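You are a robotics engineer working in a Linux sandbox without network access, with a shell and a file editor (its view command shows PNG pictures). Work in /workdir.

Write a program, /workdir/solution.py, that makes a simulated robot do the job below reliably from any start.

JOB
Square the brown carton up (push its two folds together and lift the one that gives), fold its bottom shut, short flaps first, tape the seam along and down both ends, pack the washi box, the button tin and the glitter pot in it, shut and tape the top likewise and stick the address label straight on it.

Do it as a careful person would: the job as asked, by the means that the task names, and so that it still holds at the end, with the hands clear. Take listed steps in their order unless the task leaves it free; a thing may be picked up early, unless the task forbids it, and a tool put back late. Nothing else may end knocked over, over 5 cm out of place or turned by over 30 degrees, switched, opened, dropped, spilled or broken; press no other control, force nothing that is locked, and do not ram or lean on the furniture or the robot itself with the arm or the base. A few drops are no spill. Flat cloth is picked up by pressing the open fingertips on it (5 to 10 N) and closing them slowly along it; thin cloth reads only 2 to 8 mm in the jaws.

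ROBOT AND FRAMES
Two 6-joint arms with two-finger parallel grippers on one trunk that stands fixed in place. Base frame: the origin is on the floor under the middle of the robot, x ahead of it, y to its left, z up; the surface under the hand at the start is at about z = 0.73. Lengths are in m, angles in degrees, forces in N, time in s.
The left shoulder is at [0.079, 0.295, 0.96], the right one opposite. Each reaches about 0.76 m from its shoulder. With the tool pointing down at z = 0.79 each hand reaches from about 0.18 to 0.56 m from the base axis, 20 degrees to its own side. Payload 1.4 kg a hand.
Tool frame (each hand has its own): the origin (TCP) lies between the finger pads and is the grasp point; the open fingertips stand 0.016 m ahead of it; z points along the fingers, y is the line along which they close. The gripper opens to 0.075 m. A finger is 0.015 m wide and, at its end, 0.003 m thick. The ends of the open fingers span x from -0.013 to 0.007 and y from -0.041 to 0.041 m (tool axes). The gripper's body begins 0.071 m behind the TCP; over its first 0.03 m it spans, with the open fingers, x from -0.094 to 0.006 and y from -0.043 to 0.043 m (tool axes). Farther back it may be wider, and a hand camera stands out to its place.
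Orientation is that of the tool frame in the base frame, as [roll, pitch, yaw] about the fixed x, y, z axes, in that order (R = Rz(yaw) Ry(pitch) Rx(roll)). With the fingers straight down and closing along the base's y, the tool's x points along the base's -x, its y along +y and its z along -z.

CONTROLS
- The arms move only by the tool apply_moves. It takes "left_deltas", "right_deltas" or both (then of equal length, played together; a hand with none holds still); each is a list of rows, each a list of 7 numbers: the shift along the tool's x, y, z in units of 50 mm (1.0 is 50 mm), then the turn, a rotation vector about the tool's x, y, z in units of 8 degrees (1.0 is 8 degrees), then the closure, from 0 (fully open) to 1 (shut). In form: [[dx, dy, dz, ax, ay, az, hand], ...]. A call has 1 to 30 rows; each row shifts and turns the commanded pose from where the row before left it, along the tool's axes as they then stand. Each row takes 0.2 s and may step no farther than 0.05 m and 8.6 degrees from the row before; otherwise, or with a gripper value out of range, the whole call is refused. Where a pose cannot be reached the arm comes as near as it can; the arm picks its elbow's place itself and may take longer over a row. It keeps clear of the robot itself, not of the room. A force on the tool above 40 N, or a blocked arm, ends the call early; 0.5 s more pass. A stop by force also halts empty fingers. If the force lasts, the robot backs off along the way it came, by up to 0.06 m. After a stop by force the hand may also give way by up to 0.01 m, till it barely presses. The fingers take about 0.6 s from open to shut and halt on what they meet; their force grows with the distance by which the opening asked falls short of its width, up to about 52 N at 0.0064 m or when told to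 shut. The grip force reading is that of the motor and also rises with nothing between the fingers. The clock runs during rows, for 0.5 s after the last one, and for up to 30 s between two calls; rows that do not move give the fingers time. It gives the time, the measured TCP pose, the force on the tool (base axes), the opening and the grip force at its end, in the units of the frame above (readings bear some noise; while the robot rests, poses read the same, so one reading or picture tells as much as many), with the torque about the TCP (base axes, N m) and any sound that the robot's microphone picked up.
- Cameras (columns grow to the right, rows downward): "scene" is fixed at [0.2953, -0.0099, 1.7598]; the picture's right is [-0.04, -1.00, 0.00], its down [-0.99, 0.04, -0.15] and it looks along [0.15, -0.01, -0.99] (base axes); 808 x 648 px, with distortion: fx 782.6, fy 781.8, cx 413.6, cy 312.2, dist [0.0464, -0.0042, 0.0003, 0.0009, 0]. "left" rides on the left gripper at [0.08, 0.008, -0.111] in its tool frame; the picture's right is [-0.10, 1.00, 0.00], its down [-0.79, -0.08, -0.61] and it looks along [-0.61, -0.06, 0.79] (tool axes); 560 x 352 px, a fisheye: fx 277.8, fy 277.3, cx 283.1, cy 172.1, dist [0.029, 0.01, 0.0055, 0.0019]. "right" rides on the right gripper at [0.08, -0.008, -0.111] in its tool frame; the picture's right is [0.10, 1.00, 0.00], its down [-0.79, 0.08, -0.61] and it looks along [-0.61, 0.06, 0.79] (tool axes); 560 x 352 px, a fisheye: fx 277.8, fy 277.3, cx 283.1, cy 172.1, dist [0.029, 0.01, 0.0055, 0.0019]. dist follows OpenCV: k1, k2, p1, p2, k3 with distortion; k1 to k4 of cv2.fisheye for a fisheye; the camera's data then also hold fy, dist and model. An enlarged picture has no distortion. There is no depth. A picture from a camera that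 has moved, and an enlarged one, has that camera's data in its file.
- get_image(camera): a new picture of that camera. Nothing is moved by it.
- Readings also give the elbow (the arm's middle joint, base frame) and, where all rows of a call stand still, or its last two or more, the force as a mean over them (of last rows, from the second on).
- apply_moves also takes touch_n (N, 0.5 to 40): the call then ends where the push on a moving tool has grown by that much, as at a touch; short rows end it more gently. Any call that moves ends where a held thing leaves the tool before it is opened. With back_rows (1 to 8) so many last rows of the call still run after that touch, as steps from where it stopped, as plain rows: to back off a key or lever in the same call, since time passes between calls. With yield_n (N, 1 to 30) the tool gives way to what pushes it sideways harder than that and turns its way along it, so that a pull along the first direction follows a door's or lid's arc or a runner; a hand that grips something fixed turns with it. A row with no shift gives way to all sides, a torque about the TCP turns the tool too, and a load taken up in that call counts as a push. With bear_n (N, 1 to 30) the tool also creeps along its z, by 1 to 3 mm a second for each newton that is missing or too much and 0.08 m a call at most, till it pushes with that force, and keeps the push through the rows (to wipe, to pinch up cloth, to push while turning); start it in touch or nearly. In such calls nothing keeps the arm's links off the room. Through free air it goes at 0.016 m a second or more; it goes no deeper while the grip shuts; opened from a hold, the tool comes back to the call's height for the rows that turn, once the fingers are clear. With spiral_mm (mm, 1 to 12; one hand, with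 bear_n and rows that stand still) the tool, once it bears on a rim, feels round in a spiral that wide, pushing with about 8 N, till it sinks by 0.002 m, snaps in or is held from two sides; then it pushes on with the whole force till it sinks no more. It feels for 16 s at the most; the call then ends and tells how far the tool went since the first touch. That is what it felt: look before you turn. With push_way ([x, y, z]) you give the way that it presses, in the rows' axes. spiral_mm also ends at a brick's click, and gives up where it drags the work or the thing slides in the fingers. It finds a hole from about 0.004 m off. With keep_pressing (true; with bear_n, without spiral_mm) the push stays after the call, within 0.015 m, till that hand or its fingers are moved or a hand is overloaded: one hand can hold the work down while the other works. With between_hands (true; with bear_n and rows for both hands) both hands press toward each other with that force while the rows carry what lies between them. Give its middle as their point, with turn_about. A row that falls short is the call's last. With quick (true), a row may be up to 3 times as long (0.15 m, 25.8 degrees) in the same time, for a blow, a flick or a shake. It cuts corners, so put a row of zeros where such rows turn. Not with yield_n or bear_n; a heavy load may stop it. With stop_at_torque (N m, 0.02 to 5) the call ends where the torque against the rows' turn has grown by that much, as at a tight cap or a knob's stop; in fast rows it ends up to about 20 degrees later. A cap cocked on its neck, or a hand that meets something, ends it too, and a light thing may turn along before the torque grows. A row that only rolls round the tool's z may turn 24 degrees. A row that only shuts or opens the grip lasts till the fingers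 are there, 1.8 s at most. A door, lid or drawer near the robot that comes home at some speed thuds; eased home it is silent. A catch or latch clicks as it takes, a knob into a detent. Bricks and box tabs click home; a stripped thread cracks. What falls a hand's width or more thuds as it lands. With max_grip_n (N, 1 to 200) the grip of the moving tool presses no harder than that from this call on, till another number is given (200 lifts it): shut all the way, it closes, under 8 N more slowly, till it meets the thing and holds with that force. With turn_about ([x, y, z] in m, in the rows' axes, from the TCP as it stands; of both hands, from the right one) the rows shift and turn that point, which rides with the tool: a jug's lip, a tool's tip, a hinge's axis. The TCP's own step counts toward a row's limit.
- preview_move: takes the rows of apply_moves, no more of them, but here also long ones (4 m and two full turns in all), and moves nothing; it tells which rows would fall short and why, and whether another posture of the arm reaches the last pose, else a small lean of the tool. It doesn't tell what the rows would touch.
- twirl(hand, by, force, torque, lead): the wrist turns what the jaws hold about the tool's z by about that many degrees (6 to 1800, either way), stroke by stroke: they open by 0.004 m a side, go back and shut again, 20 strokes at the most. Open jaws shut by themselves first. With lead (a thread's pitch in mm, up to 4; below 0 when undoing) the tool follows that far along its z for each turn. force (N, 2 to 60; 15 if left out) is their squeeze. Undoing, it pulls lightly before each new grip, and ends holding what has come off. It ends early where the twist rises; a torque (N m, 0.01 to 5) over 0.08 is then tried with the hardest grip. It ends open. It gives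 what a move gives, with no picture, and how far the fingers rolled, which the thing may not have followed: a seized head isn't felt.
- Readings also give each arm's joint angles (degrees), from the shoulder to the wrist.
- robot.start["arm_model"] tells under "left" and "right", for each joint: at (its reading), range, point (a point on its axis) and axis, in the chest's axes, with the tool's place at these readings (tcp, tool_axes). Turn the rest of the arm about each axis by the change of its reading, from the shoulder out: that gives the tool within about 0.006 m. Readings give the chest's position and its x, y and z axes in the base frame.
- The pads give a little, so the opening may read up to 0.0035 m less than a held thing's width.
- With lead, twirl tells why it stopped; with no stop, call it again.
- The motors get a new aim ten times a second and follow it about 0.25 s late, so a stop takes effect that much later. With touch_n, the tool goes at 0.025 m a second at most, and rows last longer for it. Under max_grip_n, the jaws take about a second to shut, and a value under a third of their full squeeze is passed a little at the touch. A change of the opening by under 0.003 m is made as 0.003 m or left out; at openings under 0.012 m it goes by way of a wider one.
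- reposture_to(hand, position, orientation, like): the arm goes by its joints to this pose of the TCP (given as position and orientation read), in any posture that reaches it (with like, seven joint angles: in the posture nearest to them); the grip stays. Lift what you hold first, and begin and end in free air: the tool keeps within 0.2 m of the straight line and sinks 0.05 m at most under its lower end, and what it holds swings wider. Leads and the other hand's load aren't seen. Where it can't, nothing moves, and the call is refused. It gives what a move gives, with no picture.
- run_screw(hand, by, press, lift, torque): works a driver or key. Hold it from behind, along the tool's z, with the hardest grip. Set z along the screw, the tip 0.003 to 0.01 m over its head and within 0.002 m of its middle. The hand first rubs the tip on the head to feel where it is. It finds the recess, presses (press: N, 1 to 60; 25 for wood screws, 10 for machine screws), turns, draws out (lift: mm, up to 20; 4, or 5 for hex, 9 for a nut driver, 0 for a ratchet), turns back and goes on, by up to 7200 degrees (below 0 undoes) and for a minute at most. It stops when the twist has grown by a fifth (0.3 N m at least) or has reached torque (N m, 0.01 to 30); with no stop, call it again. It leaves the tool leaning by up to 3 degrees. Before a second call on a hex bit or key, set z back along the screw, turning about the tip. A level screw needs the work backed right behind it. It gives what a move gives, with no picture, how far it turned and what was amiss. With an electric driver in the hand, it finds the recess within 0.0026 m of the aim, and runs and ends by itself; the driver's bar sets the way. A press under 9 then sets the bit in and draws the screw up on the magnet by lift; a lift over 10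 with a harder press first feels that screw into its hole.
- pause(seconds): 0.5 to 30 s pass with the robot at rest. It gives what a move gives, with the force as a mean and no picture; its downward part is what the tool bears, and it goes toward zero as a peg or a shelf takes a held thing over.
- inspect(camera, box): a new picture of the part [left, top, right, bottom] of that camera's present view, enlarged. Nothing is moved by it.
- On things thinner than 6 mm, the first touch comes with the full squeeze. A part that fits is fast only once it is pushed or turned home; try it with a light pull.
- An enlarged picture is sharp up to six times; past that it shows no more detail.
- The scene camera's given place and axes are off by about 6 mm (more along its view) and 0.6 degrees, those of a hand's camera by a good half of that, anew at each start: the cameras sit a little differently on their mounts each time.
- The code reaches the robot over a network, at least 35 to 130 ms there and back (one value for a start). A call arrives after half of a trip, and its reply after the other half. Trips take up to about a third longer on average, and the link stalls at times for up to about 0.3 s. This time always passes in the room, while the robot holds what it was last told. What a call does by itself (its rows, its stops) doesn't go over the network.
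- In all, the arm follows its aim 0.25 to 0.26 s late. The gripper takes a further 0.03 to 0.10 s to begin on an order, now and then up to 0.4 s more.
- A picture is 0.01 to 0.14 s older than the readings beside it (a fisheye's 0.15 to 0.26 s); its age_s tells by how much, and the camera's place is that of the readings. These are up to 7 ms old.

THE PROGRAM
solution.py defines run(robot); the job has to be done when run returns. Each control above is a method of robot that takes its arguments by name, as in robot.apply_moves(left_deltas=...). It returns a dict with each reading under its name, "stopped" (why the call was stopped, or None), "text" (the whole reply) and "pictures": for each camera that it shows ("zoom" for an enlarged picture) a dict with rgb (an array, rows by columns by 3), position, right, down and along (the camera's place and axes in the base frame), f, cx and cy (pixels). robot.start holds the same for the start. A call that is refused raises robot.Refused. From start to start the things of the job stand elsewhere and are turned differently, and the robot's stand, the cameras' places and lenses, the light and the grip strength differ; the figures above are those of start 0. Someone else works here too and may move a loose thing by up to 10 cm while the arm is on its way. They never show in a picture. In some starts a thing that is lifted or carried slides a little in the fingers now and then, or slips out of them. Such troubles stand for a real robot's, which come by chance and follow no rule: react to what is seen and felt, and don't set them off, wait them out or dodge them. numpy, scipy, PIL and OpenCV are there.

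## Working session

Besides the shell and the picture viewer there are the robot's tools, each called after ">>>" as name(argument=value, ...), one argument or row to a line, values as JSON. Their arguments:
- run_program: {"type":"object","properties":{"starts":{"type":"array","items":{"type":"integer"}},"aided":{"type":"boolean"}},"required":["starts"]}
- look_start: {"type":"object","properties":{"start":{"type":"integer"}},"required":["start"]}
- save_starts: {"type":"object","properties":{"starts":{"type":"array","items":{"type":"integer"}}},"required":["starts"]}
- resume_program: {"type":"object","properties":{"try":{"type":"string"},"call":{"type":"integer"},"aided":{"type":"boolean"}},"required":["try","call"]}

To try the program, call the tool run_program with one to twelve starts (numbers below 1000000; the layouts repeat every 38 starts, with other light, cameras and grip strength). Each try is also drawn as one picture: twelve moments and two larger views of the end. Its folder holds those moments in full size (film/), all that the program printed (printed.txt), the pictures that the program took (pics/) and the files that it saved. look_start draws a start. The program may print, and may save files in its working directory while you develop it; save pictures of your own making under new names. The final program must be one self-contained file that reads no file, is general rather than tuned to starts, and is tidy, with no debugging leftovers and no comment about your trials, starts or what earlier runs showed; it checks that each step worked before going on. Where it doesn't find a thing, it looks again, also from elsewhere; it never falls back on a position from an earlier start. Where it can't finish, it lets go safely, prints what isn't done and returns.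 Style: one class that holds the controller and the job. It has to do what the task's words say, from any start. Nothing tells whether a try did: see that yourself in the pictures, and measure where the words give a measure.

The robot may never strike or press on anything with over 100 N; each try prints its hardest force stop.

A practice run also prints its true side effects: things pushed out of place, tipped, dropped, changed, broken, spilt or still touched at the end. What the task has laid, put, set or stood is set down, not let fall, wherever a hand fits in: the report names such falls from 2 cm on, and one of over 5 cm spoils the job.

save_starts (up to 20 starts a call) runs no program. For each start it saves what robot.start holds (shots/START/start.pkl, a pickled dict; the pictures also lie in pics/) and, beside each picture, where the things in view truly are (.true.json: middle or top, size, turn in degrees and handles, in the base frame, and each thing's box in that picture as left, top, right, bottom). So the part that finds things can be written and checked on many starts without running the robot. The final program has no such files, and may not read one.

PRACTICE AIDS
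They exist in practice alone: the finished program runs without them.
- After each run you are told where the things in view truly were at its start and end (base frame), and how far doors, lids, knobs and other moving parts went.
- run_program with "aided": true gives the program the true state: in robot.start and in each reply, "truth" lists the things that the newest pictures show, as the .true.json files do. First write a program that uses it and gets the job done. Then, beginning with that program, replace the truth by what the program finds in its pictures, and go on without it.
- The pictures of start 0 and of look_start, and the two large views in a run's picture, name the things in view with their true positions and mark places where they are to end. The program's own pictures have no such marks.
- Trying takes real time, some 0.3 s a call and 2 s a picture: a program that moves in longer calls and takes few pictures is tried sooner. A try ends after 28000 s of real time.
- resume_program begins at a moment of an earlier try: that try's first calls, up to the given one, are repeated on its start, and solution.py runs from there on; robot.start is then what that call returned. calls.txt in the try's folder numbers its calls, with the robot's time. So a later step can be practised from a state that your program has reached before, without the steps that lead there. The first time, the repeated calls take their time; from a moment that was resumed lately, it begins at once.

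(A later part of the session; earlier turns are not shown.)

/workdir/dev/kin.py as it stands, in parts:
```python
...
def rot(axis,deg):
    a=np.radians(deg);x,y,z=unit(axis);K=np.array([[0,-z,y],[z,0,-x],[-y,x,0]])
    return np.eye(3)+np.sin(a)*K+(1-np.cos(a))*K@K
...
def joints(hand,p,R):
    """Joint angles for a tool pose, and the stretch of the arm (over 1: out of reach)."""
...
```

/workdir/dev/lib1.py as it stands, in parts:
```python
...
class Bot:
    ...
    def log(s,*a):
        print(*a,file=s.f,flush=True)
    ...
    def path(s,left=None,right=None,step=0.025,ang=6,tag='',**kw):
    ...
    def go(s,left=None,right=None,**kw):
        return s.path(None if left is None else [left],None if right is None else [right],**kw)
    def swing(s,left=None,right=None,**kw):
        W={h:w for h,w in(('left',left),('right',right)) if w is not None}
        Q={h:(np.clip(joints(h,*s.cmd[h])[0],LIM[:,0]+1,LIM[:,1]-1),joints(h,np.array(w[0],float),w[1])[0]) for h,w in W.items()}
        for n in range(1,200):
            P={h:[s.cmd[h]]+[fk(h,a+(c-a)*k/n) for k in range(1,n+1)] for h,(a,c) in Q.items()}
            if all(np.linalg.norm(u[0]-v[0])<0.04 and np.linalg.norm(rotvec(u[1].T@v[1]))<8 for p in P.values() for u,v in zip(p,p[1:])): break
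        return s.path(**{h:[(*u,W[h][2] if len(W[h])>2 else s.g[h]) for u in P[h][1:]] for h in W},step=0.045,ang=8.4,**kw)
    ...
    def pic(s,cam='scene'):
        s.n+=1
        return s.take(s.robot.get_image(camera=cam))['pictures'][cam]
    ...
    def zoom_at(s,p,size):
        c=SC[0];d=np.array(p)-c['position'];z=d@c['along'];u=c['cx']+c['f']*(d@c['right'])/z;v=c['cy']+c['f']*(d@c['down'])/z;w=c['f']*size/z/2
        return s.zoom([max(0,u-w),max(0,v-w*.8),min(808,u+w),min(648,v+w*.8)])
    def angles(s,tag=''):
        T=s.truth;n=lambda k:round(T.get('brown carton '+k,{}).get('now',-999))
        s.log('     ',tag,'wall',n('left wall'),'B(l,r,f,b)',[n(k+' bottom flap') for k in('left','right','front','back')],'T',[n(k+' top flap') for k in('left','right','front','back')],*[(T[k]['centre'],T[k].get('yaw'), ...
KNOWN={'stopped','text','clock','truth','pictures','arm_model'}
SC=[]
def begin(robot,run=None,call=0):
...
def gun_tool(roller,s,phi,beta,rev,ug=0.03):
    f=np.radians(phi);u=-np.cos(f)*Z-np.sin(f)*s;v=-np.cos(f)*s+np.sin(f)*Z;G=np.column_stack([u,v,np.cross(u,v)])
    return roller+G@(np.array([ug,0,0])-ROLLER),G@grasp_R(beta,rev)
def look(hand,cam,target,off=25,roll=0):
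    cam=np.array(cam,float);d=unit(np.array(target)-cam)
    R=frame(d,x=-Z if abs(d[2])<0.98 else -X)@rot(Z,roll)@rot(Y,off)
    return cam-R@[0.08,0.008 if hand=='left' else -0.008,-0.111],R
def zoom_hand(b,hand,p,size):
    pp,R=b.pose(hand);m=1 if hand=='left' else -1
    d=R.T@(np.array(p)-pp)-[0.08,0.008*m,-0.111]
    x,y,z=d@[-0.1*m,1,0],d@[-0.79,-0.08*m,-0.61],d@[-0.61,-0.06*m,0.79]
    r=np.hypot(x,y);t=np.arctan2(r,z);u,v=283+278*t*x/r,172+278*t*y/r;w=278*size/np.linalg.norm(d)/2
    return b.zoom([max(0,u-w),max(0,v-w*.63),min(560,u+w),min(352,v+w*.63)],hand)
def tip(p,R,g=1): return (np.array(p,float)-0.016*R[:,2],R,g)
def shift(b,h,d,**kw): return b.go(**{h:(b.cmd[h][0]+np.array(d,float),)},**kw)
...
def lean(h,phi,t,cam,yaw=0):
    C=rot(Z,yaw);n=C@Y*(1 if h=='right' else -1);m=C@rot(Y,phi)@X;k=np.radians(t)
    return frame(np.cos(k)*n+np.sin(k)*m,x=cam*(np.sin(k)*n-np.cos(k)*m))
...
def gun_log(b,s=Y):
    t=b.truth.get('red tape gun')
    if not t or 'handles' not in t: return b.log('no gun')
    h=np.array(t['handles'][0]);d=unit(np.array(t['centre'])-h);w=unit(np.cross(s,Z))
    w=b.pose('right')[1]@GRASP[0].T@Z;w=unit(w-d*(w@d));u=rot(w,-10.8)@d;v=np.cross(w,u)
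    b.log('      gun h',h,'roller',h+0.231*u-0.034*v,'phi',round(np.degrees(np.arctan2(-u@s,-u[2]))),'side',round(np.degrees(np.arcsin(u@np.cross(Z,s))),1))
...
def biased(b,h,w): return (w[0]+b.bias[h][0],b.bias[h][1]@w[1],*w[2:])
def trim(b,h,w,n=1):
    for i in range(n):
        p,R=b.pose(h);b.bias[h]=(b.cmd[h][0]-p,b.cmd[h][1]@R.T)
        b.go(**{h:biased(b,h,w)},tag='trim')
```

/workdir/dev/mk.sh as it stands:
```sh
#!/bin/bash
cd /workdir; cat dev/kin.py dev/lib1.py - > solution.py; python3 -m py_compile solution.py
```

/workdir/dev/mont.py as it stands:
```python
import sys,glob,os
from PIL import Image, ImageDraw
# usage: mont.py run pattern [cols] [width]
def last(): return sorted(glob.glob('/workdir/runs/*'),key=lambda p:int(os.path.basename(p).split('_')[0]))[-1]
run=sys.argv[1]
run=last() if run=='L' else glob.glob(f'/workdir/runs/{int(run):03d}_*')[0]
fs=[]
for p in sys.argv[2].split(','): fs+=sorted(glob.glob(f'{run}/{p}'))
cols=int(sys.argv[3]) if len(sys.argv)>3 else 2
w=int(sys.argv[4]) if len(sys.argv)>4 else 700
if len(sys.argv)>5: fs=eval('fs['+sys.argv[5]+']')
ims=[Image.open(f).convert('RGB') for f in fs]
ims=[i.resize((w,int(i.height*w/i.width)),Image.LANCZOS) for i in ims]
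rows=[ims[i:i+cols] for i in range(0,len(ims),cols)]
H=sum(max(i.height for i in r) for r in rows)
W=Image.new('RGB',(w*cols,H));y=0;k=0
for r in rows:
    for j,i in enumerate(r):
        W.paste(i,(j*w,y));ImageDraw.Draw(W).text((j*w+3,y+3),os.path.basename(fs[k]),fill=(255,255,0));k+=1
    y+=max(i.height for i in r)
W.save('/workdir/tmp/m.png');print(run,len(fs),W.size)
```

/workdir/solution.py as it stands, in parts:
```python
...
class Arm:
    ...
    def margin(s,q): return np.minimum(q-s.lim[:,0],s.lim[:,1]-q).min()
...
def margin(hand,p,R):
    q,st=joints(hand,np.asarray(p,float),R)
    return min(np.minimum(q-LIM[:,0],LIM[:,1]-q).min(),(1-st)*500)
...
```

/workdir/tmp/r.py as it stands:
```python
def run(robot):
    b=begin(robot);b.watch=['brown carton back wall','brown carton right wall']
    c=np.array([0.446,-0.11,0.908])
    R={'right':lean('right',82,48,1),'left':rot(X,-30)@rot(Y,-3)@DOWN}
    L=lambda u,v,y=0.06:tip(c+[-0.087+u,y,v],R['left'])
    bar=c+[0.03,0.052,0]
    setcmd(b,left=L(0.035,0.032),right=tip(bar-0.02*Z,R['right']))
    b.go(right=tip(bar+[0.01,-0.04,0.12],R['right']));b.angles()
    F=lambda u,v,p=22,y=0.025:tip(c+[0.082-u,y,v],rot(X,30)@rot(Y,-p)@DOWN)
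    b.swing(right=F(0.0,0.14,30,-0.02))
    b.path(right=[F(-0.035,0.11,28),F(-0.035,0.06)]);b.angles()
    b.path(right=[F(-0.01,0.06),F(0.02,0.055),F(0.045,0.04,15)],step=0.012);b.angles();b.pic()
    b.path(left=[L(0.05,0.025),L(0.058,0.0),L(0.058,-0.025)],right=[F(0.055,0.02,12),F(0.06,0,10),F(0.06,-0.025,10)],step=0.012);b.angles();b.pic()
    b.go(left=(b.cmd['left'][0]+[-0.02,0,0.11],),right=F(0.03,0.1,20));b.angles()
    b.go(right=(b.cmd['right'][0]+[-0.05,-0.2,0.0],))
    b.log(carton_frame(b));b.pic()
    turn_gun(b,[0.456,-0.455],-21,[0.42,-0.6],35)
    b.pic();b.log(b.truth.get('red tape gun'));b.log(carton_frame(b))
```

>>> resume_program(
  try="032_start22",
  call=139,
  aided=true,
)

```text
start 22: the program ran to its end; ended at 227 s after 12 calls; force stops 0; side effects: swap carton back bottom is still touched; swap carton front bottom is still touched; swap gun is still touched; picture: runs/033_start22/film.png
truly, at the start (base frame, m): brown carton middle [0.484, -0.094, 0.732], turned -91.0 degrees; washi box middle [0.57, 0.227, 0.75], turned -108.0 degrees; brown carton inside top [0.442, -0.094, 0.813], turned -91.0 degrees; button tin middle [0.664, 0.248, 0.752], turned -95.0 degrees; glitter pot middle [0.641, 0.162, 0.761], turned -105.0 degrees; address label middle [0.765, 0.175, 0.811], turned -105.0 degrees; brown carton left bottom flap middle [0.4, -0.063, 0.738], turned to 0.0 degrees (shut 90.0, open 0.0); brown carton front bottom flap middle [0.395, -0.093, 0.732], turned to 0.0 degrees (shut 90.0, open 0.0); brown carton back bottom flap middle [0.393, -0.253, 0.741], turned to 0.0 degrees (shut 90.0, open 0.0); brown carton left wall middle [0.485, -0.064, 0.738], turned to 2.0 degrees (shut 90.0, open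 0.0); brown carton back wall middle [0.482, -0.254, 0.741], turned to 178.0 degrees (shut 90.0, open 0.0); brown carton left top flap middle [0.57, -0.065, 0.738], turned to 0.0 degrees (shut 90.0, open 0.0); brown carton front top flap middle [0.573, -0.095, 0.732], turned to 0.0 degrees (shut 90.0, open 0.0); brown carton back top flap middle [0.571, -0.255, 0.741], turned to 0.0 degrees (shut 90.0, open 0.0)
truly, at the end (base frame, m): brown carton middle [0.393, -0.101, 0.859], turned -95.0 degrees; washi box middle [0.57, 0.227, 0.75], turned -108.0 degrees; brown carton inside top [0.474, -0.107, 0.901], turned -95.0 degrees; button tin middle [0.664, 0.248, 0.752], turned -95.0 degrees; glitter pot middle [0.641, 0.162, 0.761], turned -105.0 degrees; address label middle [0.765, 0.175, 0.811], turned -105.0 degrees; brown carton back bottom flap middle [0.515, -0.111, 0.908], turned to 88.6 degrees (shut 90.0, open 0.0); brown carton front bottom flap middle [0.433, -0.104, 0.907], turned to 89.7 degrees (shut 90.0, open 0.0); brown carton right bottom flap middle [0.469, -0.178, 0.903], turned to 89.7 degrees (shut 90.0, open 0.0); brown carton left bottom flap middle [0.48, -0.037, 0.903], turned to 89.7 degrees (shut 90.0, open 0.0); red tape gun middle [0.453, -0.348, 1.024], turned 64.0 degrees; brown carton back wall middle [0.556, -0.114, 0.859], turned to 90.1 degrees (shut 90.0, open 0.0); brown carton right wall middle [0.465, -0.219, 0.859], turned to 89.9 degrees (shut 90.0, open 0.0); brown carton left wall middle [0.483, 0.004, 0.859], turned to 89.9 degrees (shut 90.0, open 0.0); brown carton front top flap middle [0.394, -0.101, 0.77], turned to 1.6 degrees (shut 90.0, open 0.0); brown carton right top flap middle [0.465, -0.219, 0.774], turned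 to 0.0 degrees (shut 90.0, open 0.0)
truly, parts that move: brown carton left bottom flap turns from 90 (shut) to 0 (open) degrees: 0 at the start, 0 to 90 on the way, 89.7 at the end; brown carton front bottom flap turns from 90 (shut) to 0 (open) degrees: 0 at the start, 0 to 90.3 on the way, 89.7 at the end; brown carton back bottom flap turns from 90 (shut) to 0 (open) degrees: 0 at the start, 0 to 88.9 on the way, 88.6 at the end; brown carton left wall turns from 90 (shut) to 0 (open) degrees: 2 at the start, 2 to 90.7 on the way, 89.9 at the end; brown carton back wall turns from 90 (shut) to 0 (open) degrees: 178 at the start, 89.3 to 178 on the way, 90.1 at the end; brown carton left top flap turns from 90 (shut) to 0 (open) degrees: 0 at the start, 0 to 0 on the way, 0 at the end; brown carton front top flap turns from 90 (shut) to 0 (open) degrees: 0 at the start, -3 to 1.7 on the way, 1.6 at the end; brown carton back top flap turns from 90 (shut) to 0 (open) degrees: 0 at the start, 0 to 0 on the way, 0 at the end
```

```bash
cd /workdir; dev/lg 40 230; python3 dev/mont.py L 'pics/*.png' 3 520 1:
```

```text
runs/033_start22
140 216.7  r  [ 475 -196 1171] e [-8  1  0] [1 2 0] F [-4 -1 -8] o 0.0218 q [25, -8, 99, 18, 122, 5] 
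142 218.5  r  [ 461 -333 1146] e [-10  -2 -14] [ 1  5 -1] F [4 0 0] o 0.0218 q [-5, -17, 108, 18, 90, 5] 
      gun h [ 0.451 -0.335  1.18 ] roller [ 0.4675 -0.2847  0.9526] phi -4 side -2.7
       wall 90 B(l,r,f,b) [90, 90, 90, 89] T [-999, 0, 2, 0] ([0.464, -0.229, 0.859], None, None)
144 220.0  r  [ 455 -330 1043] e [-17   1 -19] [1 7 0] F [ 0  2 -3] o 0.0218 q [-6, -18, 132, -4, 87, 7] 
145 222.1  r  [ 463 -266 1047] e [-15 -11 -14] [-5  5  0] F [-5 -5 -6] o 0.0218 q [10, -16, 131, -5, 104, 8] 
      gun h [ 0.452 -0.27   1.08 ] roller [ 0.4676 -0.2322  0.8501] phi -1 side -2.9
       wall 90 B(l,r,f,b) [90, 90, 90, 89] T [-999, 0, 2, 0] ([0.465, -0.219, 0.859], None, None)
147 224.2  r  [ 466 -267 1083] e [-12 -11 -14] [-5  5 -1] F [ 0 -4 -8] o 0.0218 q [10, -17, 123, 2, 105, 8]  heard:rip
      gun h [ 0.455 -0.27   1.116] roller [ 0.4734 -0.2319  0.8864] phi -1 side -3.5
       wall 90 B(l,r,f,b) [90, 90, 90, 89] T [-999, 0, 2, 0] ([0.465, -0.219, 0.859], None, None)
149 226.7  r  [ 460 -340 1085] e [-11   0 -12] [2 5 0] F [ 0  1 -3] o 0.0218 q [-8, -18, 124, 2, 85, 8] 
      gun h [ 0.448 -0.344  1.118] roller [ 0.469  -0.2773  0.8952] phi -9 side -3.5
       wall 90 B(l,r,f,b) [90, 90, 90, 89] T [-999, 0, 2, 0] ([0.465, -0.219, 0.859], None, None)
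/workdir/runs/033_start22 6 (1560, 834)
```

View /workdir/tmp/m.png

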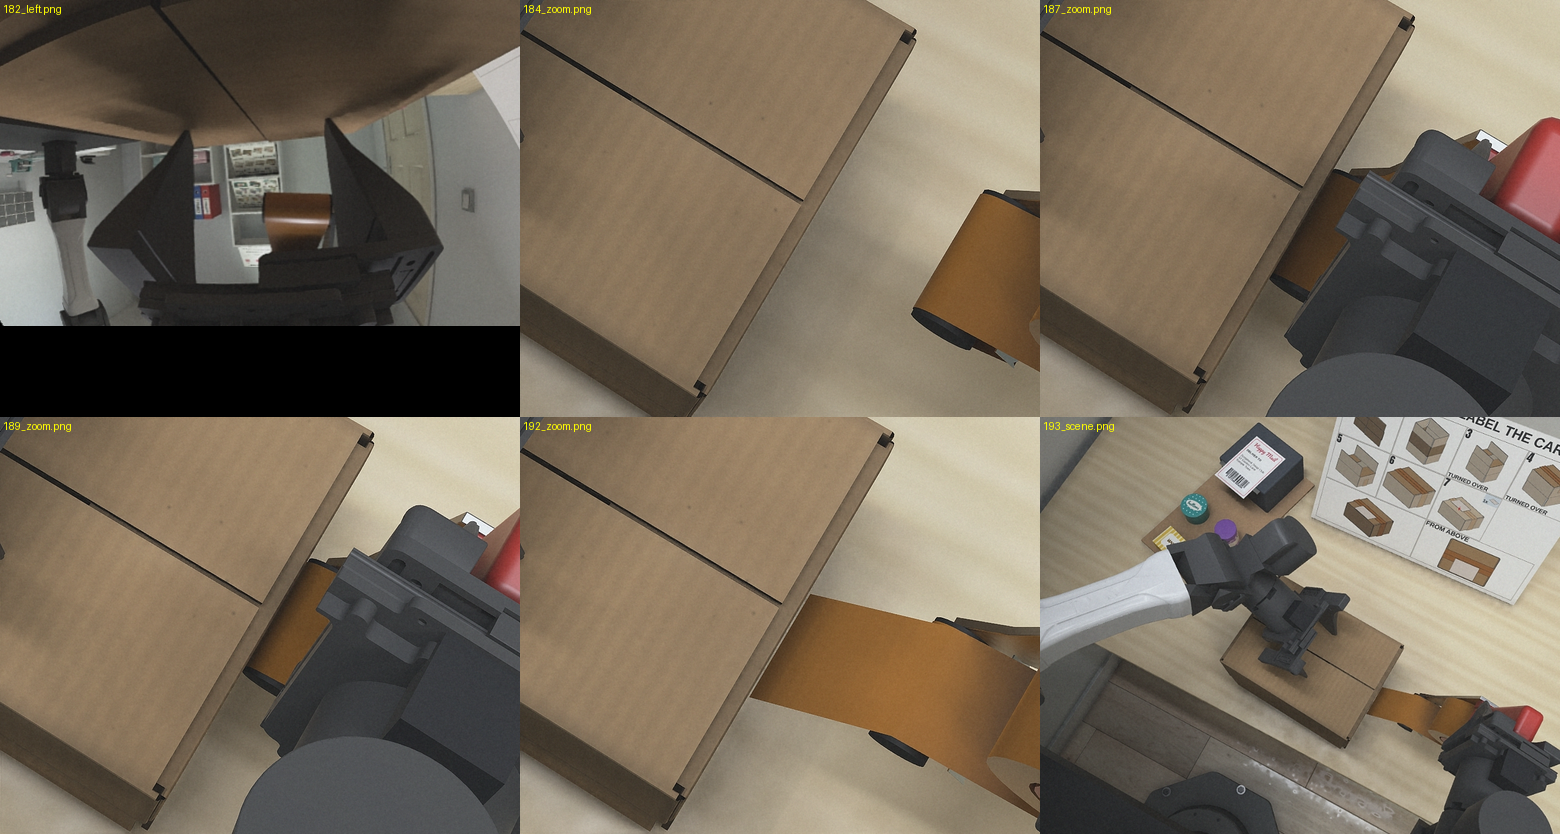

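```bash
cd /workdir
dev/mk.sh <<'E'
def run(robot):
    b=begin(robot,33,148);b.watch=['brown carton right wall','brown carton left wall']
    c=np.array([0.474,-0.107,0.911]);yaw=-5;C=rot(Z,yaw);s=C@Y;RL=lean('left',91,42,-1,yaw)
    G=lambda a,v,phi:biased(b,'right',gun_tool(c+a*s+v*Z,s,phi,20,1,0.035))
    def see(a=0): b.zoom_at(c+a*s,0.36);gun_log(b,s);b.angles()
    b.path(right=[G(-0.085,0.0,-5),G(-0.09,0.004,0),G(-0.07,0.0,5)],step=0.006);b.pic('left');gun_log(b,s);b.angles()
    b.go(right=G(-0.04,-0.004,5),step=0.01);b.pic('left');gun_log(b,s);b.angles()
    b.go(left=tip(c+0.03*s+0.04*Z,RL,0));b.pic('left');b.angles()
    b.path(left=[tip(c+0.2*s+0.06*Z,RL,0),tip(c+0.45*s+0.1*Z-0.15*X,RL,0)])
    b.go(right=G(0.04,-0.004,15),step=0.01);see()
    b.go(right=G(0.11,-0.004,40),step=0.01);see()
    b.path(right=[G(0.125,-0.006,55),G(0.115,-0.02,65)],step=0.008);see()
    b.path(right=[G(0.105,-0.06,70)],step=0.008);see()
    b.path(right=[G(0.105,-0.06,35)],step=0.008,ang=3);see()
E
python3 dev/dry.py
```

```text
UNREACHABLE  left [0.4392 0.2078 0.9984] [ -0.  29.  69.  89.  42. -98.] 0.8852491037840058
```

```bash
cd /workdir; sed -n '/^def run/,$p' solution.py | sed "s/    b.path(left=\[tip(c+0.2\*s+0.06\*Z,RL,0),.*/    b.go(left=tip(c+0.15*s+0.07*Z,RL,0));b.swing(left=look('left',[0.42,0.5,1.0],c+0.11*s))/" | sed "s/def see(a=0): b.zoom_at(c+a\*s,0.36);/def see(a=0): b.zoom_at(c+a*s,0.36);zoom_hand(b,'left',c+0.12*s,0.4);/" > tmp/r.py; dev/mk.sh < tmp/r.py; python3 dev/dry.py
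```

```text
UNREACHABLE  left [0.4862 0.2297 0.9881] [ -3.  40.  55.  91.  41. -95.] 0.9362615897795574
```

```bash
cd /workdir; sed -n '/^def run/,$p' solution.py | sed "s/b.go(left=tip(c+0.15\*s+0.07\*Z,RL,0));/b.go(left=tip(c+0.07*s+0.08*Z,lean('left',75,42,-1,yaw),0));/" > tmp/r.py; dev/mk.sh < tmp/r.py; python3 dev/dry.py; grep -v '^  ' tmp/log.txt | cut -c1-150 | tail
```

```text
UNREACHABLE  left [0.4656 0.2968 0.9846] [ -13.   35.   63.   92.   42. -106.] 0.9075840810665192
149 227.8  r  [ 483 -197 1126] e [0 0 0] [0 0 0] F [ 0 -4 -8] o 0.0218 q [25, -9, 111, 4, 123, 4]  heard:rip cmd:{'left': (array([ 0.4714, -0.1002,  0
151 229.2  r  [ 485 -167 1122] e [0 0 0] [0 0 0] F [ 0 -4 -8] o 0.0218 q [30, -5, 109, 4, 127, 5]  heard:rip cmd:{'left': (array([ 0.4714, -0.1002,  0
153 230.4  l  [478 -65 962] e [0 0 0] [0 0 0] F [2 0 8] o 0.0748 q [32, 52, 41, 61, 48, -52]  heard:rip cmd:{'left': (array([ 0.4714, -0.1002,  0.9097
155 231.6  l  [ 478  -25 1001] e [0 0 0] [0 0 0] F [2 0 8] o 0.0748 q [30, 31, 70, 43, 53, -59]  heard:rip cmd:{'left': (array([ 0.4714, -0.1002,  0.9
UNREACHABLE  left [0.4656 0.2968 0.9846] [ -13.   35.   63.   92.   42. -106.] 0.9075840810665192
```

```bash
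cd /workdir; cat >> dev/lib1.py <<'E'
def look_best(hand,cam,target,g=0):
    return (*max((look(hand,cam,target,off,roll) for off in(15,25,35) for roll in range(-180,180,15)),key=lambda w:margin(hand,*w)),g)
E
sed -n '/^def run/,$p' solution.py | sed "s/look('left',\[0.42,0.5,1.0\],c+0.11\*s)/look_best('left',[0.58,0.42,1.03],c+0.11*s)/" > tmp/r.py; dev/mk.sh < tmp/r.py; sed -i "s/KNOWN={'stopped'/KNOWN={'cmd','g','bias','stopped'/" dev/lib1.py; dev/mk.sh < tmp/r.py; python3 dev/dry.py; grep -v '^  ' tmp/log.txt | cut -c1-150 | tail
```

```text
UNREACHABLE  left [0.5468 0.2647 0.989 ] [  -7.   41.   53.   83.   45. -125.] 0.9430248002077226
149 227.8  r  [ 483 -197 1126] e [0 0 0] [0 0 0] F [ 0 -4 -8] o 0.0218 q [25, -9, 111, 4, 123, 4]  heard:rip
151 229.2  r  [ 485 -167 1122] e [0 0 0] [0 0 0] F [ 0 -4 -8] o 0.0218 q [30, -5, 109, 4, 127, 5]  heard:rip
153 230.4  l  [478 -65 962] e [0 0 0] [0 0 0] F [2 0 8] o 0.0748 q [32, 52, 41, 61, 48, -52]  heard:rip
155 231.6  l  [ 478  -25 1001] e [0 0 0] [0 0 0] F [2 0 8] o 0.0748 q [30, 31, 70, 43, 53, -59]  heard:rip
UNREACHABLE  left [0.5468 0.2647 0.989 ] [  -7.   41.   53.   83.   45. -125.] 0.9430248002077226
```

```bash
cd /workdir; cat > tmp/s1.py <<'E'
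exec(open('dev/kin.py').read());exec(open('dev/lib1.py').read())
t=np.array([0.484,0.003,0.89])
for cam in([0.58,0.42,1.03],[0.5,0.35,1.0],[0.45,0.3,1.0],[0.35,0.35,1.0],[0.3,0.3,0.95],[0.3,0.3,0.88],[0.4,0.35,0.9],[0.5,0.4,0.9],[0.25,0.25,0.9]):
    w=look_best('left',cam,t);print(cam,round(margin('left',*w[:2])),w[0],joints('left',*w[:2])[0].round())
E
python3 tmp/s1.py
```

```text
[0.58, 0.42, 1.03] -14 [0.5433 0.2958 0.9852] [ -10.   41.   54.   84.   47. -132.]
[0.5, 0.35, 1.0] 21 [0.4858 0.2202 0.9584] [  2.  25.  82.  63.  52. -97.]
[0.45, 0.3, 1.0] 42 [0.4564 0.1716 0.9525] [ 11.  15.  98.  46.  60. -76.]
[0.35, 0.35, 1.0] 50 [0.3896 0.2247 0.9609] [  5.  -7. 120.  38.  60. -66.]
[0.3, 0.3, 0.95] 47 [0.3652 0.181  0.9307] [  5.  -0. 123.  33.  49. -35.]
[0.3, 0.3, 0.88] 37 [0.3658 0.18   0.8878] [  1.   3. 137.   8.  39. -34.]
[0.4, 0.35, 0.9] 39 [0.4242 0.2152 0.8959] [ -2.   8. 127.  17.  41. -74.]
[0.5, 0.4, 0.9] 11 [0.4906 0.2637 0.8893] [ -14.   29.  140.  -49.   20. -107.]
[0.25, 0.25, 0.9] 32 [0.3398 0.1465 0.9016] [  7.  -4. 143.   0.  43.  -6.]
```

```bash
cd /workdir; sed -i "s/look_best('left',\[0.58,0.42,1.03\],c+0.11\*s)/look_best('left',[0.38,0.5,0.86],c+0.11*s)/" tmp/r.py; dev/mk.sh < tmp/r.py; python3 dev/dry.py; grep -v '^  ' tmp/log.txt | cut -c1-120 | tail -7
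```

```text
UNREACHABLE  right [0.5068 0.08   1.0986] [ 56.  63.  14.  46. 162.  -6.] 1.0173051857140196
149 227.8  r  [ 483 -197 1126] e [0 0 0] [0 0 0] F [ 0 -4 -8] o 0.0218 q [25, -9, 111, 4, 123, 4]  heard:rip
151 229.2  r  [ 485 -167 1122] e [0 0 0] [0 0 0] F [ 0 -4 -8] o 0.0218 q [30, -5, 109, 4, 127, 5]  heard:rip
153 230.4  l  [478 -65 962] e [0 0 0] [0 0 0] F [2 0 8] o 0.0748 q [32, 52, 41, 61, 48, -52]  heard:rip
155 231.6  l  [ 478  -25 1001] e [0 0 0] [0 0 0] F [2 0 8] o 0.0748 q [30, 31, 70, 43, 53, -59]  heard:rip
156 235.4  l  [404 365 866] e [0 0 0] [0 0 0] F [2 0 8] o 0.0748 q [-38, 36, 156, -77, 9, -100]  heard:rip
157 238.4  r  [ 495  -53 1121] e [0 0 0] [0 0 0] F [ 0 -4 -8] o 0.0218 q [45, 15, 85, 12, 145, 3]  heard:rip
UNREACHABLE  right [0.5068 0.08   1.0986] [ 56.  63.  14.  46. 162.  -6.] 1.0173051857140196
```

```bash
cd /workdir; sed -i "s/gun_tool(c+a\*s+v\*Z,s,phi,20,1,0.035))/gun_tool(c+a*s+v*Z,rot(Z,np.interp(a,[-0.04,0.1],[0,22]))@s,phi,20,1,0.035))/; s/\[0.38,0.5,0.86\]/[0.42,0.47,0.9]/" tmp/r.py; dev/mk.sh < tmp/r.py; python3 dev/dry.py; grep -v '^  ' tmp/log.txt | cut -c1-120 | tail -7
```

```text
dry ok
155 231.6  l  [ 478  -25 1001] e [0 0 0] [0 0 0] F [2 0 8] o 0.0748 q [30, 31, 70, 43, 53, -59]  heard:rip
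156 234.8  l  [435 334 896] e [0 0 0] [0 0 0] F [2 0 8] o 0.0748 q [-29, 23, 153, -55, 15, -106]  heard:rip
157 237.8  r  [ 491  -53 1121] e [0 0 0] [0 0 0] F [ 0 -4 -8] o 0.0218 q [43, 8, 95, 4, 131, -5]  heard:rip
160 241.6  r  [ 471   95 1095] e [0 0 0] [0 0 0] F [ 0 -4 -8] o 0.0218 q [59, 33, 72, 1, 146, -29]  heard:rip
163 245.2  r  [ 452  160 1021] e [0 0 0] [0 0 0] F [ 0 -4 -8] o 0.0218 q [66, 56, 61, -21, 159, -62]  heard:rip
166 247.2  r  [449 159 966] e [0 0 0] [0 0 0] F [ 0 -4 -8] o 0.0218 q [66, 62, 65, -36, 160, -71]  heard:rip
169 250.8  r  [ 475   75 1047] e [0 0 0] [0 0 0] F [ 0 -4 -8] o 0.0218 q [57, 30, 87, -10, 142, -25]  heard:rip
```

>>> resume_program(
  try="033_start22",
  call=148,
  aided=true,
)

```text
start 22: the program ran to its end; ended at 252 s after 23 calls; force stops 0; side effects: swap gun is still touched; picture: runs/034_start22/film.png
truly, at the start (base frame, m): brown carton middle [0.484, -0.094, 0.732], turned -91.0 degrees; washi box middle [0.57, 0.227, 0.75], turned -108.0 degrees; brown carton inside top [0.442, -0.094, 0.813], turned -91.0 degrees; button tin middle [0.664, 0.248, 0.752], turned -95.0 degrees; glitter pot middle [0.641, 0.162, 0.761], turned -105.0 degrees; address label middle [0.765, 0.175, 0.811], turned -105.0 degrees; brown carton left bottom flap middle [0.4, -0.063, 0.738], turned to 0.0 degrees (shut 90.0, open 0.0); brown carton front bottom flap middle [0.395, -0.093, 0.732], turned to 0.0 degrees (shut 90.0, open 0.0); brown carton back bottom flap middle [0.393, -0.253, 0.741], turned to 0.0 degrees (shut 90.0, open 0.0); brown carton left wall middle [0.485, -0.064, 0.738], turned to 2.0 degrees (shut 90.0, open 0.0); brown carton back wall middle [0.482, -0.254, 0.741],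 turned to 178.0 degrees (shut 90.0, open 0.0); brown carton left top flap middle [0.57, -0.065, 0.738], turned to 0.0 degrees (shut 90.0, open 0.0); brown carton front top flap middle [0.573, -0.095, 0.732], turned to 0.0 degrees (shut 90.0, open 0.0); brown carton back top flap middle [0.571, -0.255, 0.741], turned to 0.0 degrees (shut 90.0, open 0.0)
truly, at the end (base frame, m): brown carton middle [0.405, 0.033, 0.859], turned -92.0 degrees; washi box middle [0.57, 0.227, 0.75], turned -108.0 degrees; brown carton inside top [0.486, 0.03, 0.901], turned -92.0 degrees; button tin middle [0.664, 0.248, 0.752], turned -95.0 degrees; glitter pot middle [0.641, 0.162, 0.761], turned -105.0 degrees; address label middle [0.765, 0.175, 0.811], turned -105.0 degrees; red tape gun middle [0.478, 0.008, 1.05], turned -67.0 degrees; brown carton front bottom flap middle [0.445, 0.032, 0.907], turned to 89.9 degrees (shut 90.0, open 0.0); brown carton left bottom flap middle [0.489, 0.102, 0.903], turned to 90.0 degrees (shut 90.0, open 0.0); brown carton back bottom flap middle [0.528, 0.029, 0.907], turned to 90.3 degrees (shut 90.0, open 0.0); brown carton right bottom flap middle [0.484, -0.041, 0.903], turned to 90.0 degrees (shut 90.0, open 0.0); brown carton left wall middle [0.491, 0.142, 0.859], turned to 90.0 degrees (shut 90.0, open 0.0); brown carton left top flap middle [0.491, 0.142, 0.774], turned to 0.9 degrees (shut 90.0, open 0.0); brown carton back wall middle [0.568, 0.027, 0.859], turned to 90.0 degrees (shut 90.0, open 0.0); brown carton right wall middle [0.482, -0.081, 0.859], turned to 90.0 degrees (shut 90.0, open 0.0); brown carton front top flap middle [0.405, 0.034, 0.77], turned to 0.0 degrees (shut 90.0, open 0.0)
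truly, parts that move: brown carton left bottom flap turns from 90 (shut) to 0 (open) degrees: 0 at the start, 0 to 90 on the way, 90 at the end; brown carton front bottom flap turns from 90 (shut) to 0 (open) degrees: 0 at the start, 0 to 90 on the way, 89.9 at the end; brown carton back bottom flap turns from 90 (shut) to 0 (open) degrees: 0 at the start, 0 to 90.3 on the way, 90.3 at the end; brown carton left wall turns from 90 (shut) to 0 (open) degrees: 2 at the start, 2 to 90 on the way, 90 at the end; brown carton back wall turns from 90 (shut) to 0 (open) degrees: 178 at the start, 90 to 178 on the way, 90 at the end; brown carton left top flap turns from 90 (shut) to 0 (open) degrees: 0 at the start, 0 to 0.9 on the way, 0.9 at the end; brown carton front top flap turns from 90 (shut) to 0 (open) degrees: 0 at the start, 0 to 1.7 on the way, 0 at the end; brown carton back top flap turns from 90 (shut) to 0 (open) degrees: 0 at the start, 0 to 0 on the way, 0 at the end
```

```bash
cd /workdir; dev/lg 40 200; python3 dev/mont.py L 'pics/*.png' 4 440 1:
```

```text
runs/034_start22
149 227.9  r  [ 471 -208 1122] e [-12 -11  -3] [-4  4 -1] F [-4 -5 -3] o 0.0218 q [25, -10, 110, 10, 124, 1]  heard:rip
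      gun h [ 0.46  -0.203  1.156] roller [ 0.4791 -0.2159  0.9237] phi 11 side -4.7
       wall 90 B(l,r,f,b) [90, 90, 90, 89] T [-999, 0, 1, 0] ([0.467, -0.215, 0.859], None, None) ([0.485, 0.008, 0.859], None, None)
151 229.3  r  [ 472 -189 1122] e [-14 -22   1] [-8  4 -2] F [-4 -7  0] o 0.0218 q [30, -7, 108, 10, 130, 0] 
      gun h [ 0.462 -0.182  1.155] roller [ 0.4803 -0.2137  0.9244] phi 16 side -4.7
       wall 90 B(l,r,f,b) [90, 90, 90, 89] T [-999, 0, 0, 0] ([0.467, -0.215, 0.859], None, None) ([0.486, 0.008, 0.859], None, None)
153 230.5  l  [480 -67 962] e [ 2 -2  0] [0 0 1] F [ 7 -4  2] o 0.0748 q [32, 52, 42, 60, 49, -51] 
       wall 90 B(l,r,f,b) [90, 90, 90, 89] T [-999, 0, 0, 0] ([0.473, -0.163, 0.859], None, None) ([0.492, 0.06, 0.859], None, None)
155 231.8  l  [471 -25 997] e [-7  0 -4] [0 2 0] F [ 5 -2  1] o 0.0748 q [31, 31, 70, 44, 53, -58] 
156 235.0  l  [432 338 894] e [-3  4 -2] [-1  3  1] F [ 3  1 -3] o 0.0748 q [-29, 20, 152, -49, 16, -107] 
157 238.0  r  [ 480  -54 1121] e [-11  -2  -1] [0 3 1] F [-3 -5 -6] o 0.0218 q [43, 7, 95, 9, 130, -4] 
      gun h [ 0.469 -0.045  1.151] roller [ 0.4953 -0.0822  0.922 ] phi 17 side -8.9
       wall 90 B(l,r,f,b) [90, 90, 90, 89] T [1, 0, 0, 0] ([0.482, -0.081, 0.859], None, None) ([0.491, 0.142, 0.859], None, None)
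160 241.9  r  [ 459  100 1099] e [-11   5   3] [2 2 2] F [-4 -8 -6] o 0.0218 q [60, 32, 72, 6, 144, -25] 
      gun h [0.444 0.121 1.119] roller [0.5065 0.0049 0.9263] phi 38 side -20.4
       wall 90 B(l,r,f,b) [90, 90, 90, 89] T [1, 0, 0, 0] ([0.482, -0.081, 0.859], None, None) ([0.491, 0.142, 0.859], None, None)
163 245.6  r  [ 442  164 1031] e [-10   3  10] [1 1 2] F [ 0 -2 -1] o 0.0218 q [67, 53, 62, -16, 158, -58] 
      gun h [0.428 0.193 1.039] roller [0.5086 0.0075 0.9223] phi 66 side -25.4
       wall 90 B(l,r,f,b) [90, 90, 90, 89] T [1, 0, 0, 0] ([0.482, -0.081, 0.859], None, None) ([0.491, 0.142, 0.859], None, None)
166 247.8  r  [438 163 983] e [-11   3  17] [-7  2  2] F [1 1 6] o 0.0218 q [67, 59, 66, -30, 159, -74] 
      gun h [0.423 0.194 0.984] roller [ 0.5059 -0.0144  0.9191] phi 81 side -26.2
       wall 90 B(l,r,f,b) [90, 90, 90, 90] T [1, 0, 0, 0] ([0.482, -0.081, 0.859], None, None) ([0.491, 0.142, 0.859], None, None)
169 251.5  r  [ 466   62 1076] e [ -9 -13  28] [-9 -2 -2] F [1 4 8] o 0.0218 q [58, 28, 86, -8, 147, -34] 
      gun h [0.448 0.085 1.096] roller [ 0.5141 -0.0564  0.9223] phi 47 side -21.3
       wall 90 B(l,r,f,b) [90, 90, 90, 90] T [1, 0, 0, 0] ([0.482, -0.081, 0.859], None, None) ([0.491, 0.142, 0.859], None, None)
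/workdir/runs/034_start22 13 (1760, 1672)
```

View /workdir/tmp/m.png

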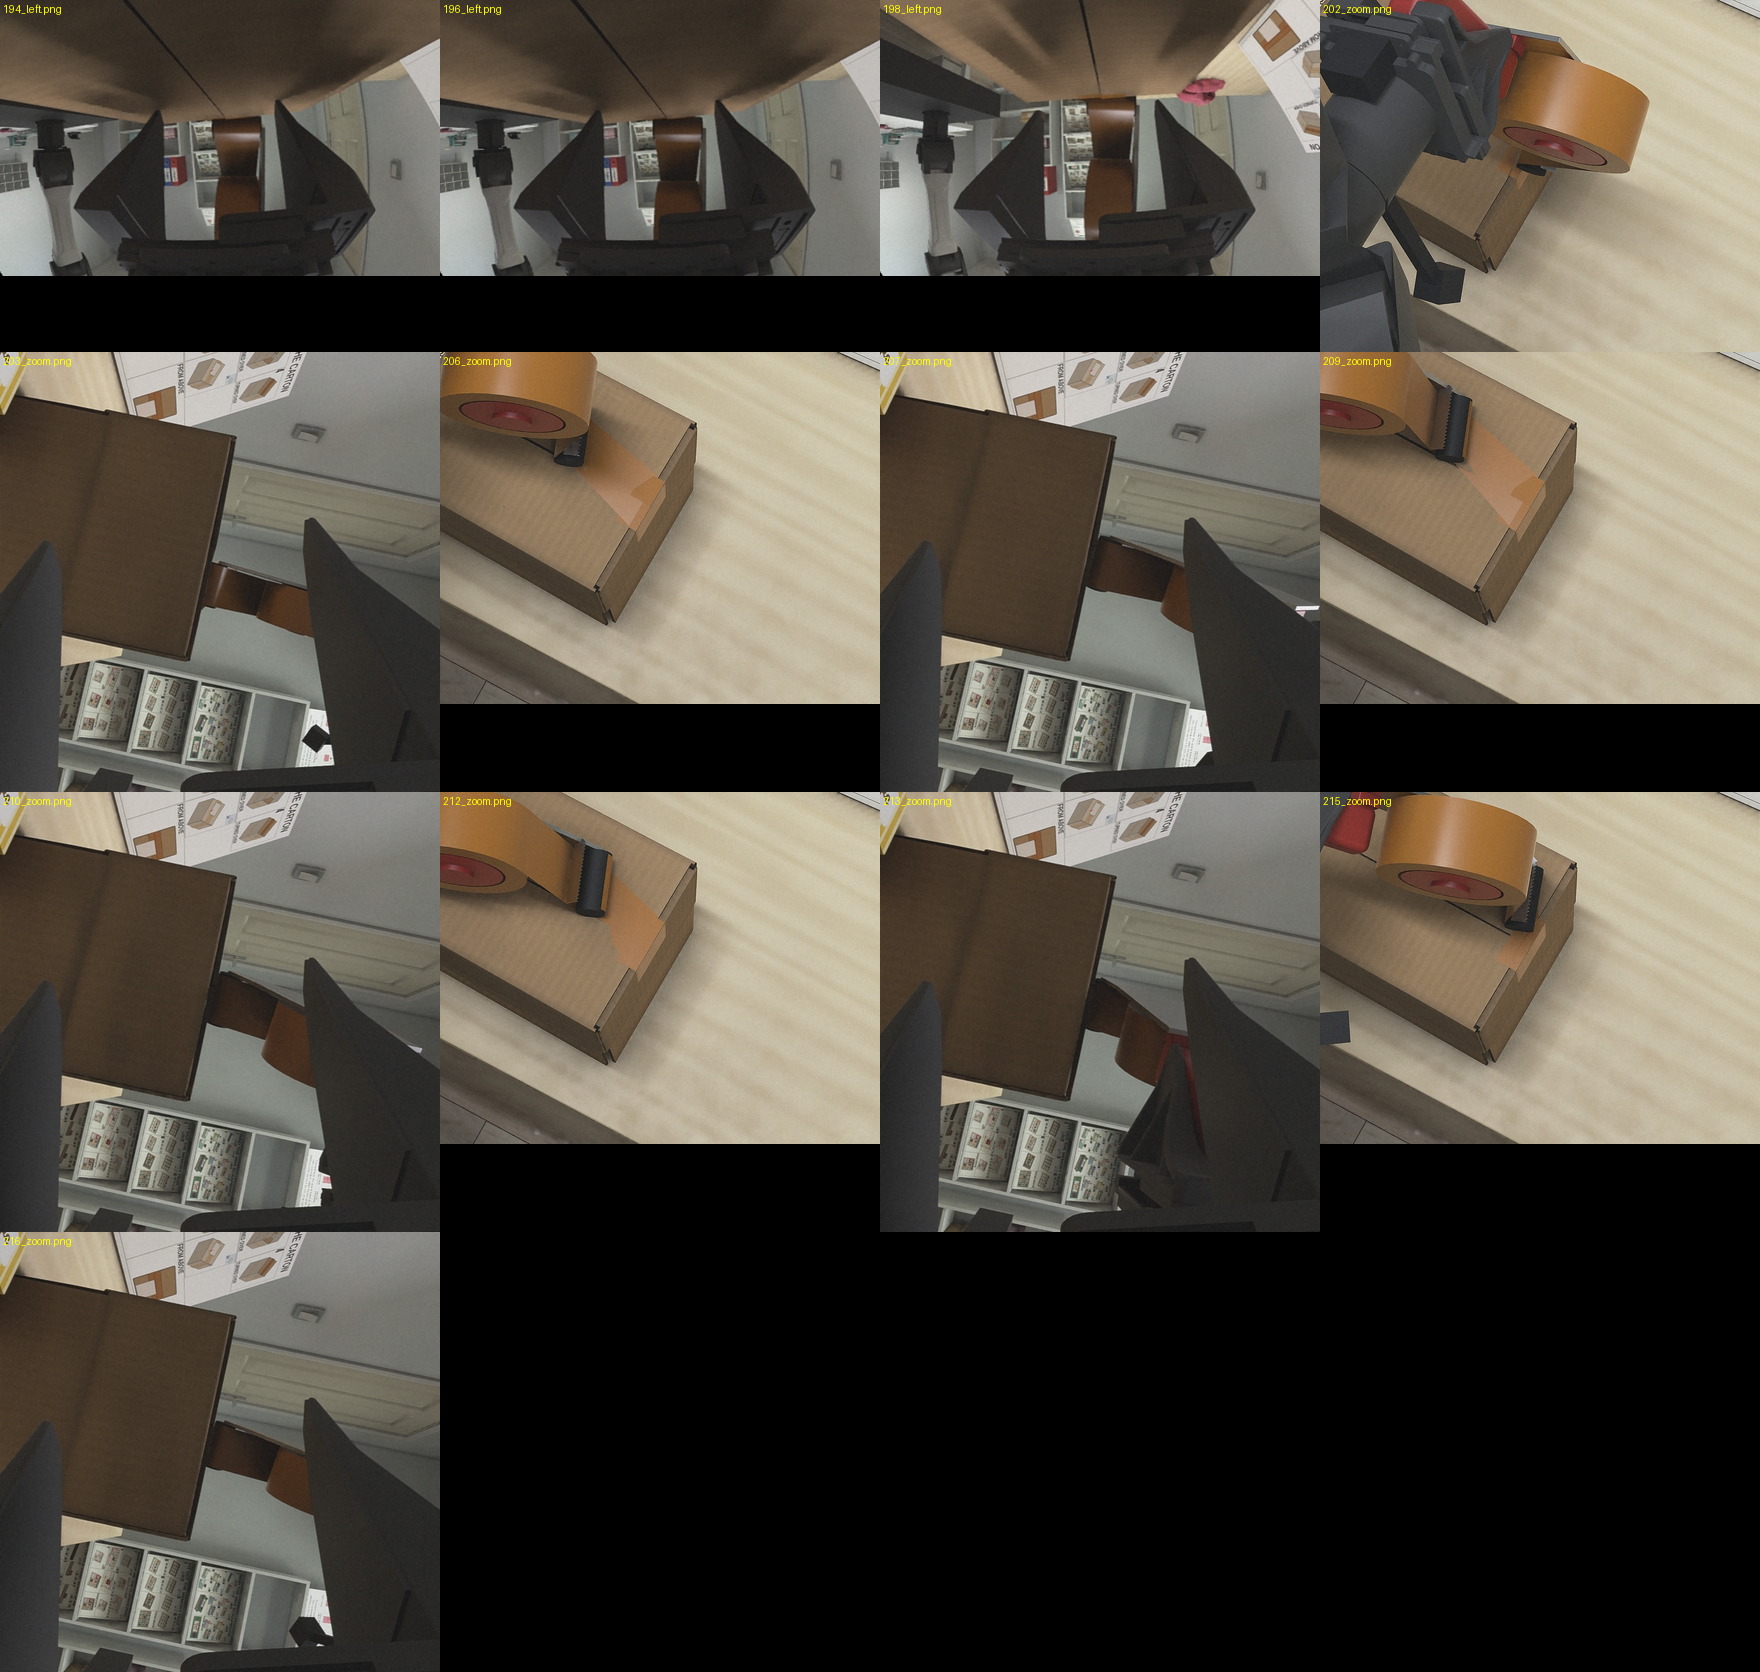

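```bash
cd /workdir; cat > tmp/s1.py <<'E'
exec(open('dev/kin.py').read());exec(open('dev/lib1.py').read())
for top in(0.911,0.831):
  for x in(0.40,0.44,0.48):
    for y in(-0.12,-0.17,-0.22,-0.27):
        out=[]
        for yaw in(0,10,20,30,40):
            c=np.array([x,y,top]);s=rot(Z,yaw)@Y
            P=[(-0.16,-0.055,-8),(-0.08,-0.055,-8),(-0.1,0.02,0),(0,0.01,10),(0.12,0.01,40),(0.12,0,70),(0.11,-0.06,75),(0.11,-0.06,30),(0.16,0.0,0)]
            r=min(margin('right',*gun_tool(c+a*s+v*Z,s,p,20,1,0.035)) for a,v,p in P)
            l=min(margin('left',*tip(c+a*s+v*Z,lean('left',90,42,-1,yaw))[:2]) for a,v in((0,0.06),(0,-0.01),(0.08,0.04)))
            out.append(f'{r:4.0f}/{l:4.0f}')
        print(top,x,y,' '.join(out))
E
python3 tmp/s1.py
```

```text
0.911 0.4 -0.12  -76/  48    5/  56    9/  62   13/  65   17/  64
0.911 0.4 -0.17  -15/  30    6/  45    9/  55   13/  60   17/  60
0.911 0.4 -0.22    4/  -1    7/  12   11/  21   14/  25   16/  24
0.911 0.4 -0.27    6/ -35    9/ -22   12/ -15   14/ -12   14/ -14
0.911 0.44 -0.12  -56/  29    8/  47   13/  57   18/  61   23/  63
0.911 0.44 -0.17   -1/   3   10/  20   14/  31   19/  38   23/  40
0.911 0.44 -0.22    7/ -26   11/ -11   16/  -1   20/   5   19/   5
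0.911 0.44 -0.27   10/ -58   14/ -44   18/ -35   22/ -31   13/ -32
0.911 0.48 -0.12  -53/   0   11/  19   17/  34   22/  44   28/  48
0.911 0.48 -0.17   -4/ -24   13/  -7   19/   6   24/  14   23/  17
0.911 0.48 -0.22   11/ -52   16/ -36   21/ -25   26/ -18   16/ -16
0.911 0.48 -0.27   13/ -83   18/ -68   23/ -58   20/ -52    7/ -52
0.831 0.4 -0.12  -61/  50    5/  58    9/  58   13/  54   17/  53
0.831 0.4 -0.17    2/  53    6/  61    9/  67   13/  64   13/  64
0.831 0.4 -0.22    4/  27    7/  41   11/  50   14/  54    4/  53
0.831 0.4 -0.27    6/  -9    9/   4   12/  12    8/  15   -7/  13
0.831 0.44 -0.12  -42/  49    8/  56   13/  65   18/  62   18/  60
0.831 0.44 -0.17    5/  32   10/  49   14/  61   19/  68    8/  70
0.831 0.44 -0.22    7/   1   11/  16   16/  26   13/  32   -3/  33
0.831 0.44 -0.27   10/ -33   14/ -19   17/ -10    2/  -6  -15/  -6
0.831 0.48 -0.12  -40/  29   11/  49   17/  62   22/  71   16/  68
0.831 0.48 -0.17    8/   3   13/  21   19/  34   21/  42    6/  46
0.831 0.48 -0.22   11/ -27   16/ -10   21/   1   11/   8   -5/  10
0.831 0.48 -0.27   13/ -59   18/ -44   16/ -33    1/ -28  -17/ -27
```

```bash
cd /workdir; cat >> dev/lib1.py <<'E'
def carton(b):
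    T=b.truth;t=T['brown carton inside'];return np.array([*t['top'][:2],0.911 if t['top'][2]>0.87 else 0.831]),(t['yaw']+180)%180-90
E
dev/mk.sh <<'E'
def run(robot):
    b=begin(robot,32,127);b.watch=[]
    shift(b,'right',[0.03,-0.06,0])
    c=np.array([0.45,-0.14,0.911]);yaw=25;s=rot(Z,yaw)@Y
    b.go(left=tip(c+0.01*s-0.014*Z,lean('left',91,42,-1,yaw),0),step=0.01,ang=4);b.pic();b.angles()
    c,yaw=carton(b);b.log(c,yaw);s=rot(Z,yaw)@Y;RL=lean('left',91,42,-1,yaw)
    G=lambda a,v,phi:biased(b,'right',gun_tool(c+a*s+v*Z,s,phi,20,1,0.035))
    def see(cam='left'): b.pic(cam);gun_log(b,s);b.angles();b.log('      c',*carton(b))
    b.go(right=G(-0.17,-0.055,-8));trim(b,'right',gun_tool(c-0.15*s-0.055*Z,s,-8,20,1,0.035),1);see('scene')
    b.go(right=G(-0.085,-0.055,-8),step=0.01);see('scene')
    b.go(right=G(-0.085,0.0,-8),step=0.008)
    b.path(right=[G(-0.10,0.016,-5),G(-0.09,0.016,0)],step=0.006);see()
    b.path(right=[G(-0.07,0.002,0),G(-0.04,0.002,0)],step=0.01);see()
    b.go(left=tip(c+0.03*s+0.03*Z,RL,0));see()
    b.go(left=tip(c+0.085*s+0.03*Z,RL,0));b.go(left=tip(c+0.085*s-0.012*Z,RL,0),step=0.015)
    b.go(right=G(0.03,0.002,0),step=0.01);see()
    b.go(left=tip(c+0.12*s+0.06*Z,lean('left',80,42,-1,yaw),0));b.swing(left=look_best('left',[0.42,0.47,1.0],c+0.11*s))
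    b.go(right=G(0.11,0.002,40),step=0.01);see('scene')
    b.path(right=[G(0.125,0.002,55),G(0.12,-0.015,65)],step=0.008);see('scene');zoom_hand(b,'left',c+0.12*s,0.25)
    b.path(right=[G(0.11,-0.06,70)],step=0.008);see('scene');b.zoom_at(c+0.11*s,0.25);zoom_hand(b,'left',c+0.12*s,0.25)
E
python3 dev/dry.py
```

```text
UNREACHABLE  right [0.4898 0.0631 1.0883] [ 56.  60.  14.  61. 156.   5.] 1.0047712361685566
```

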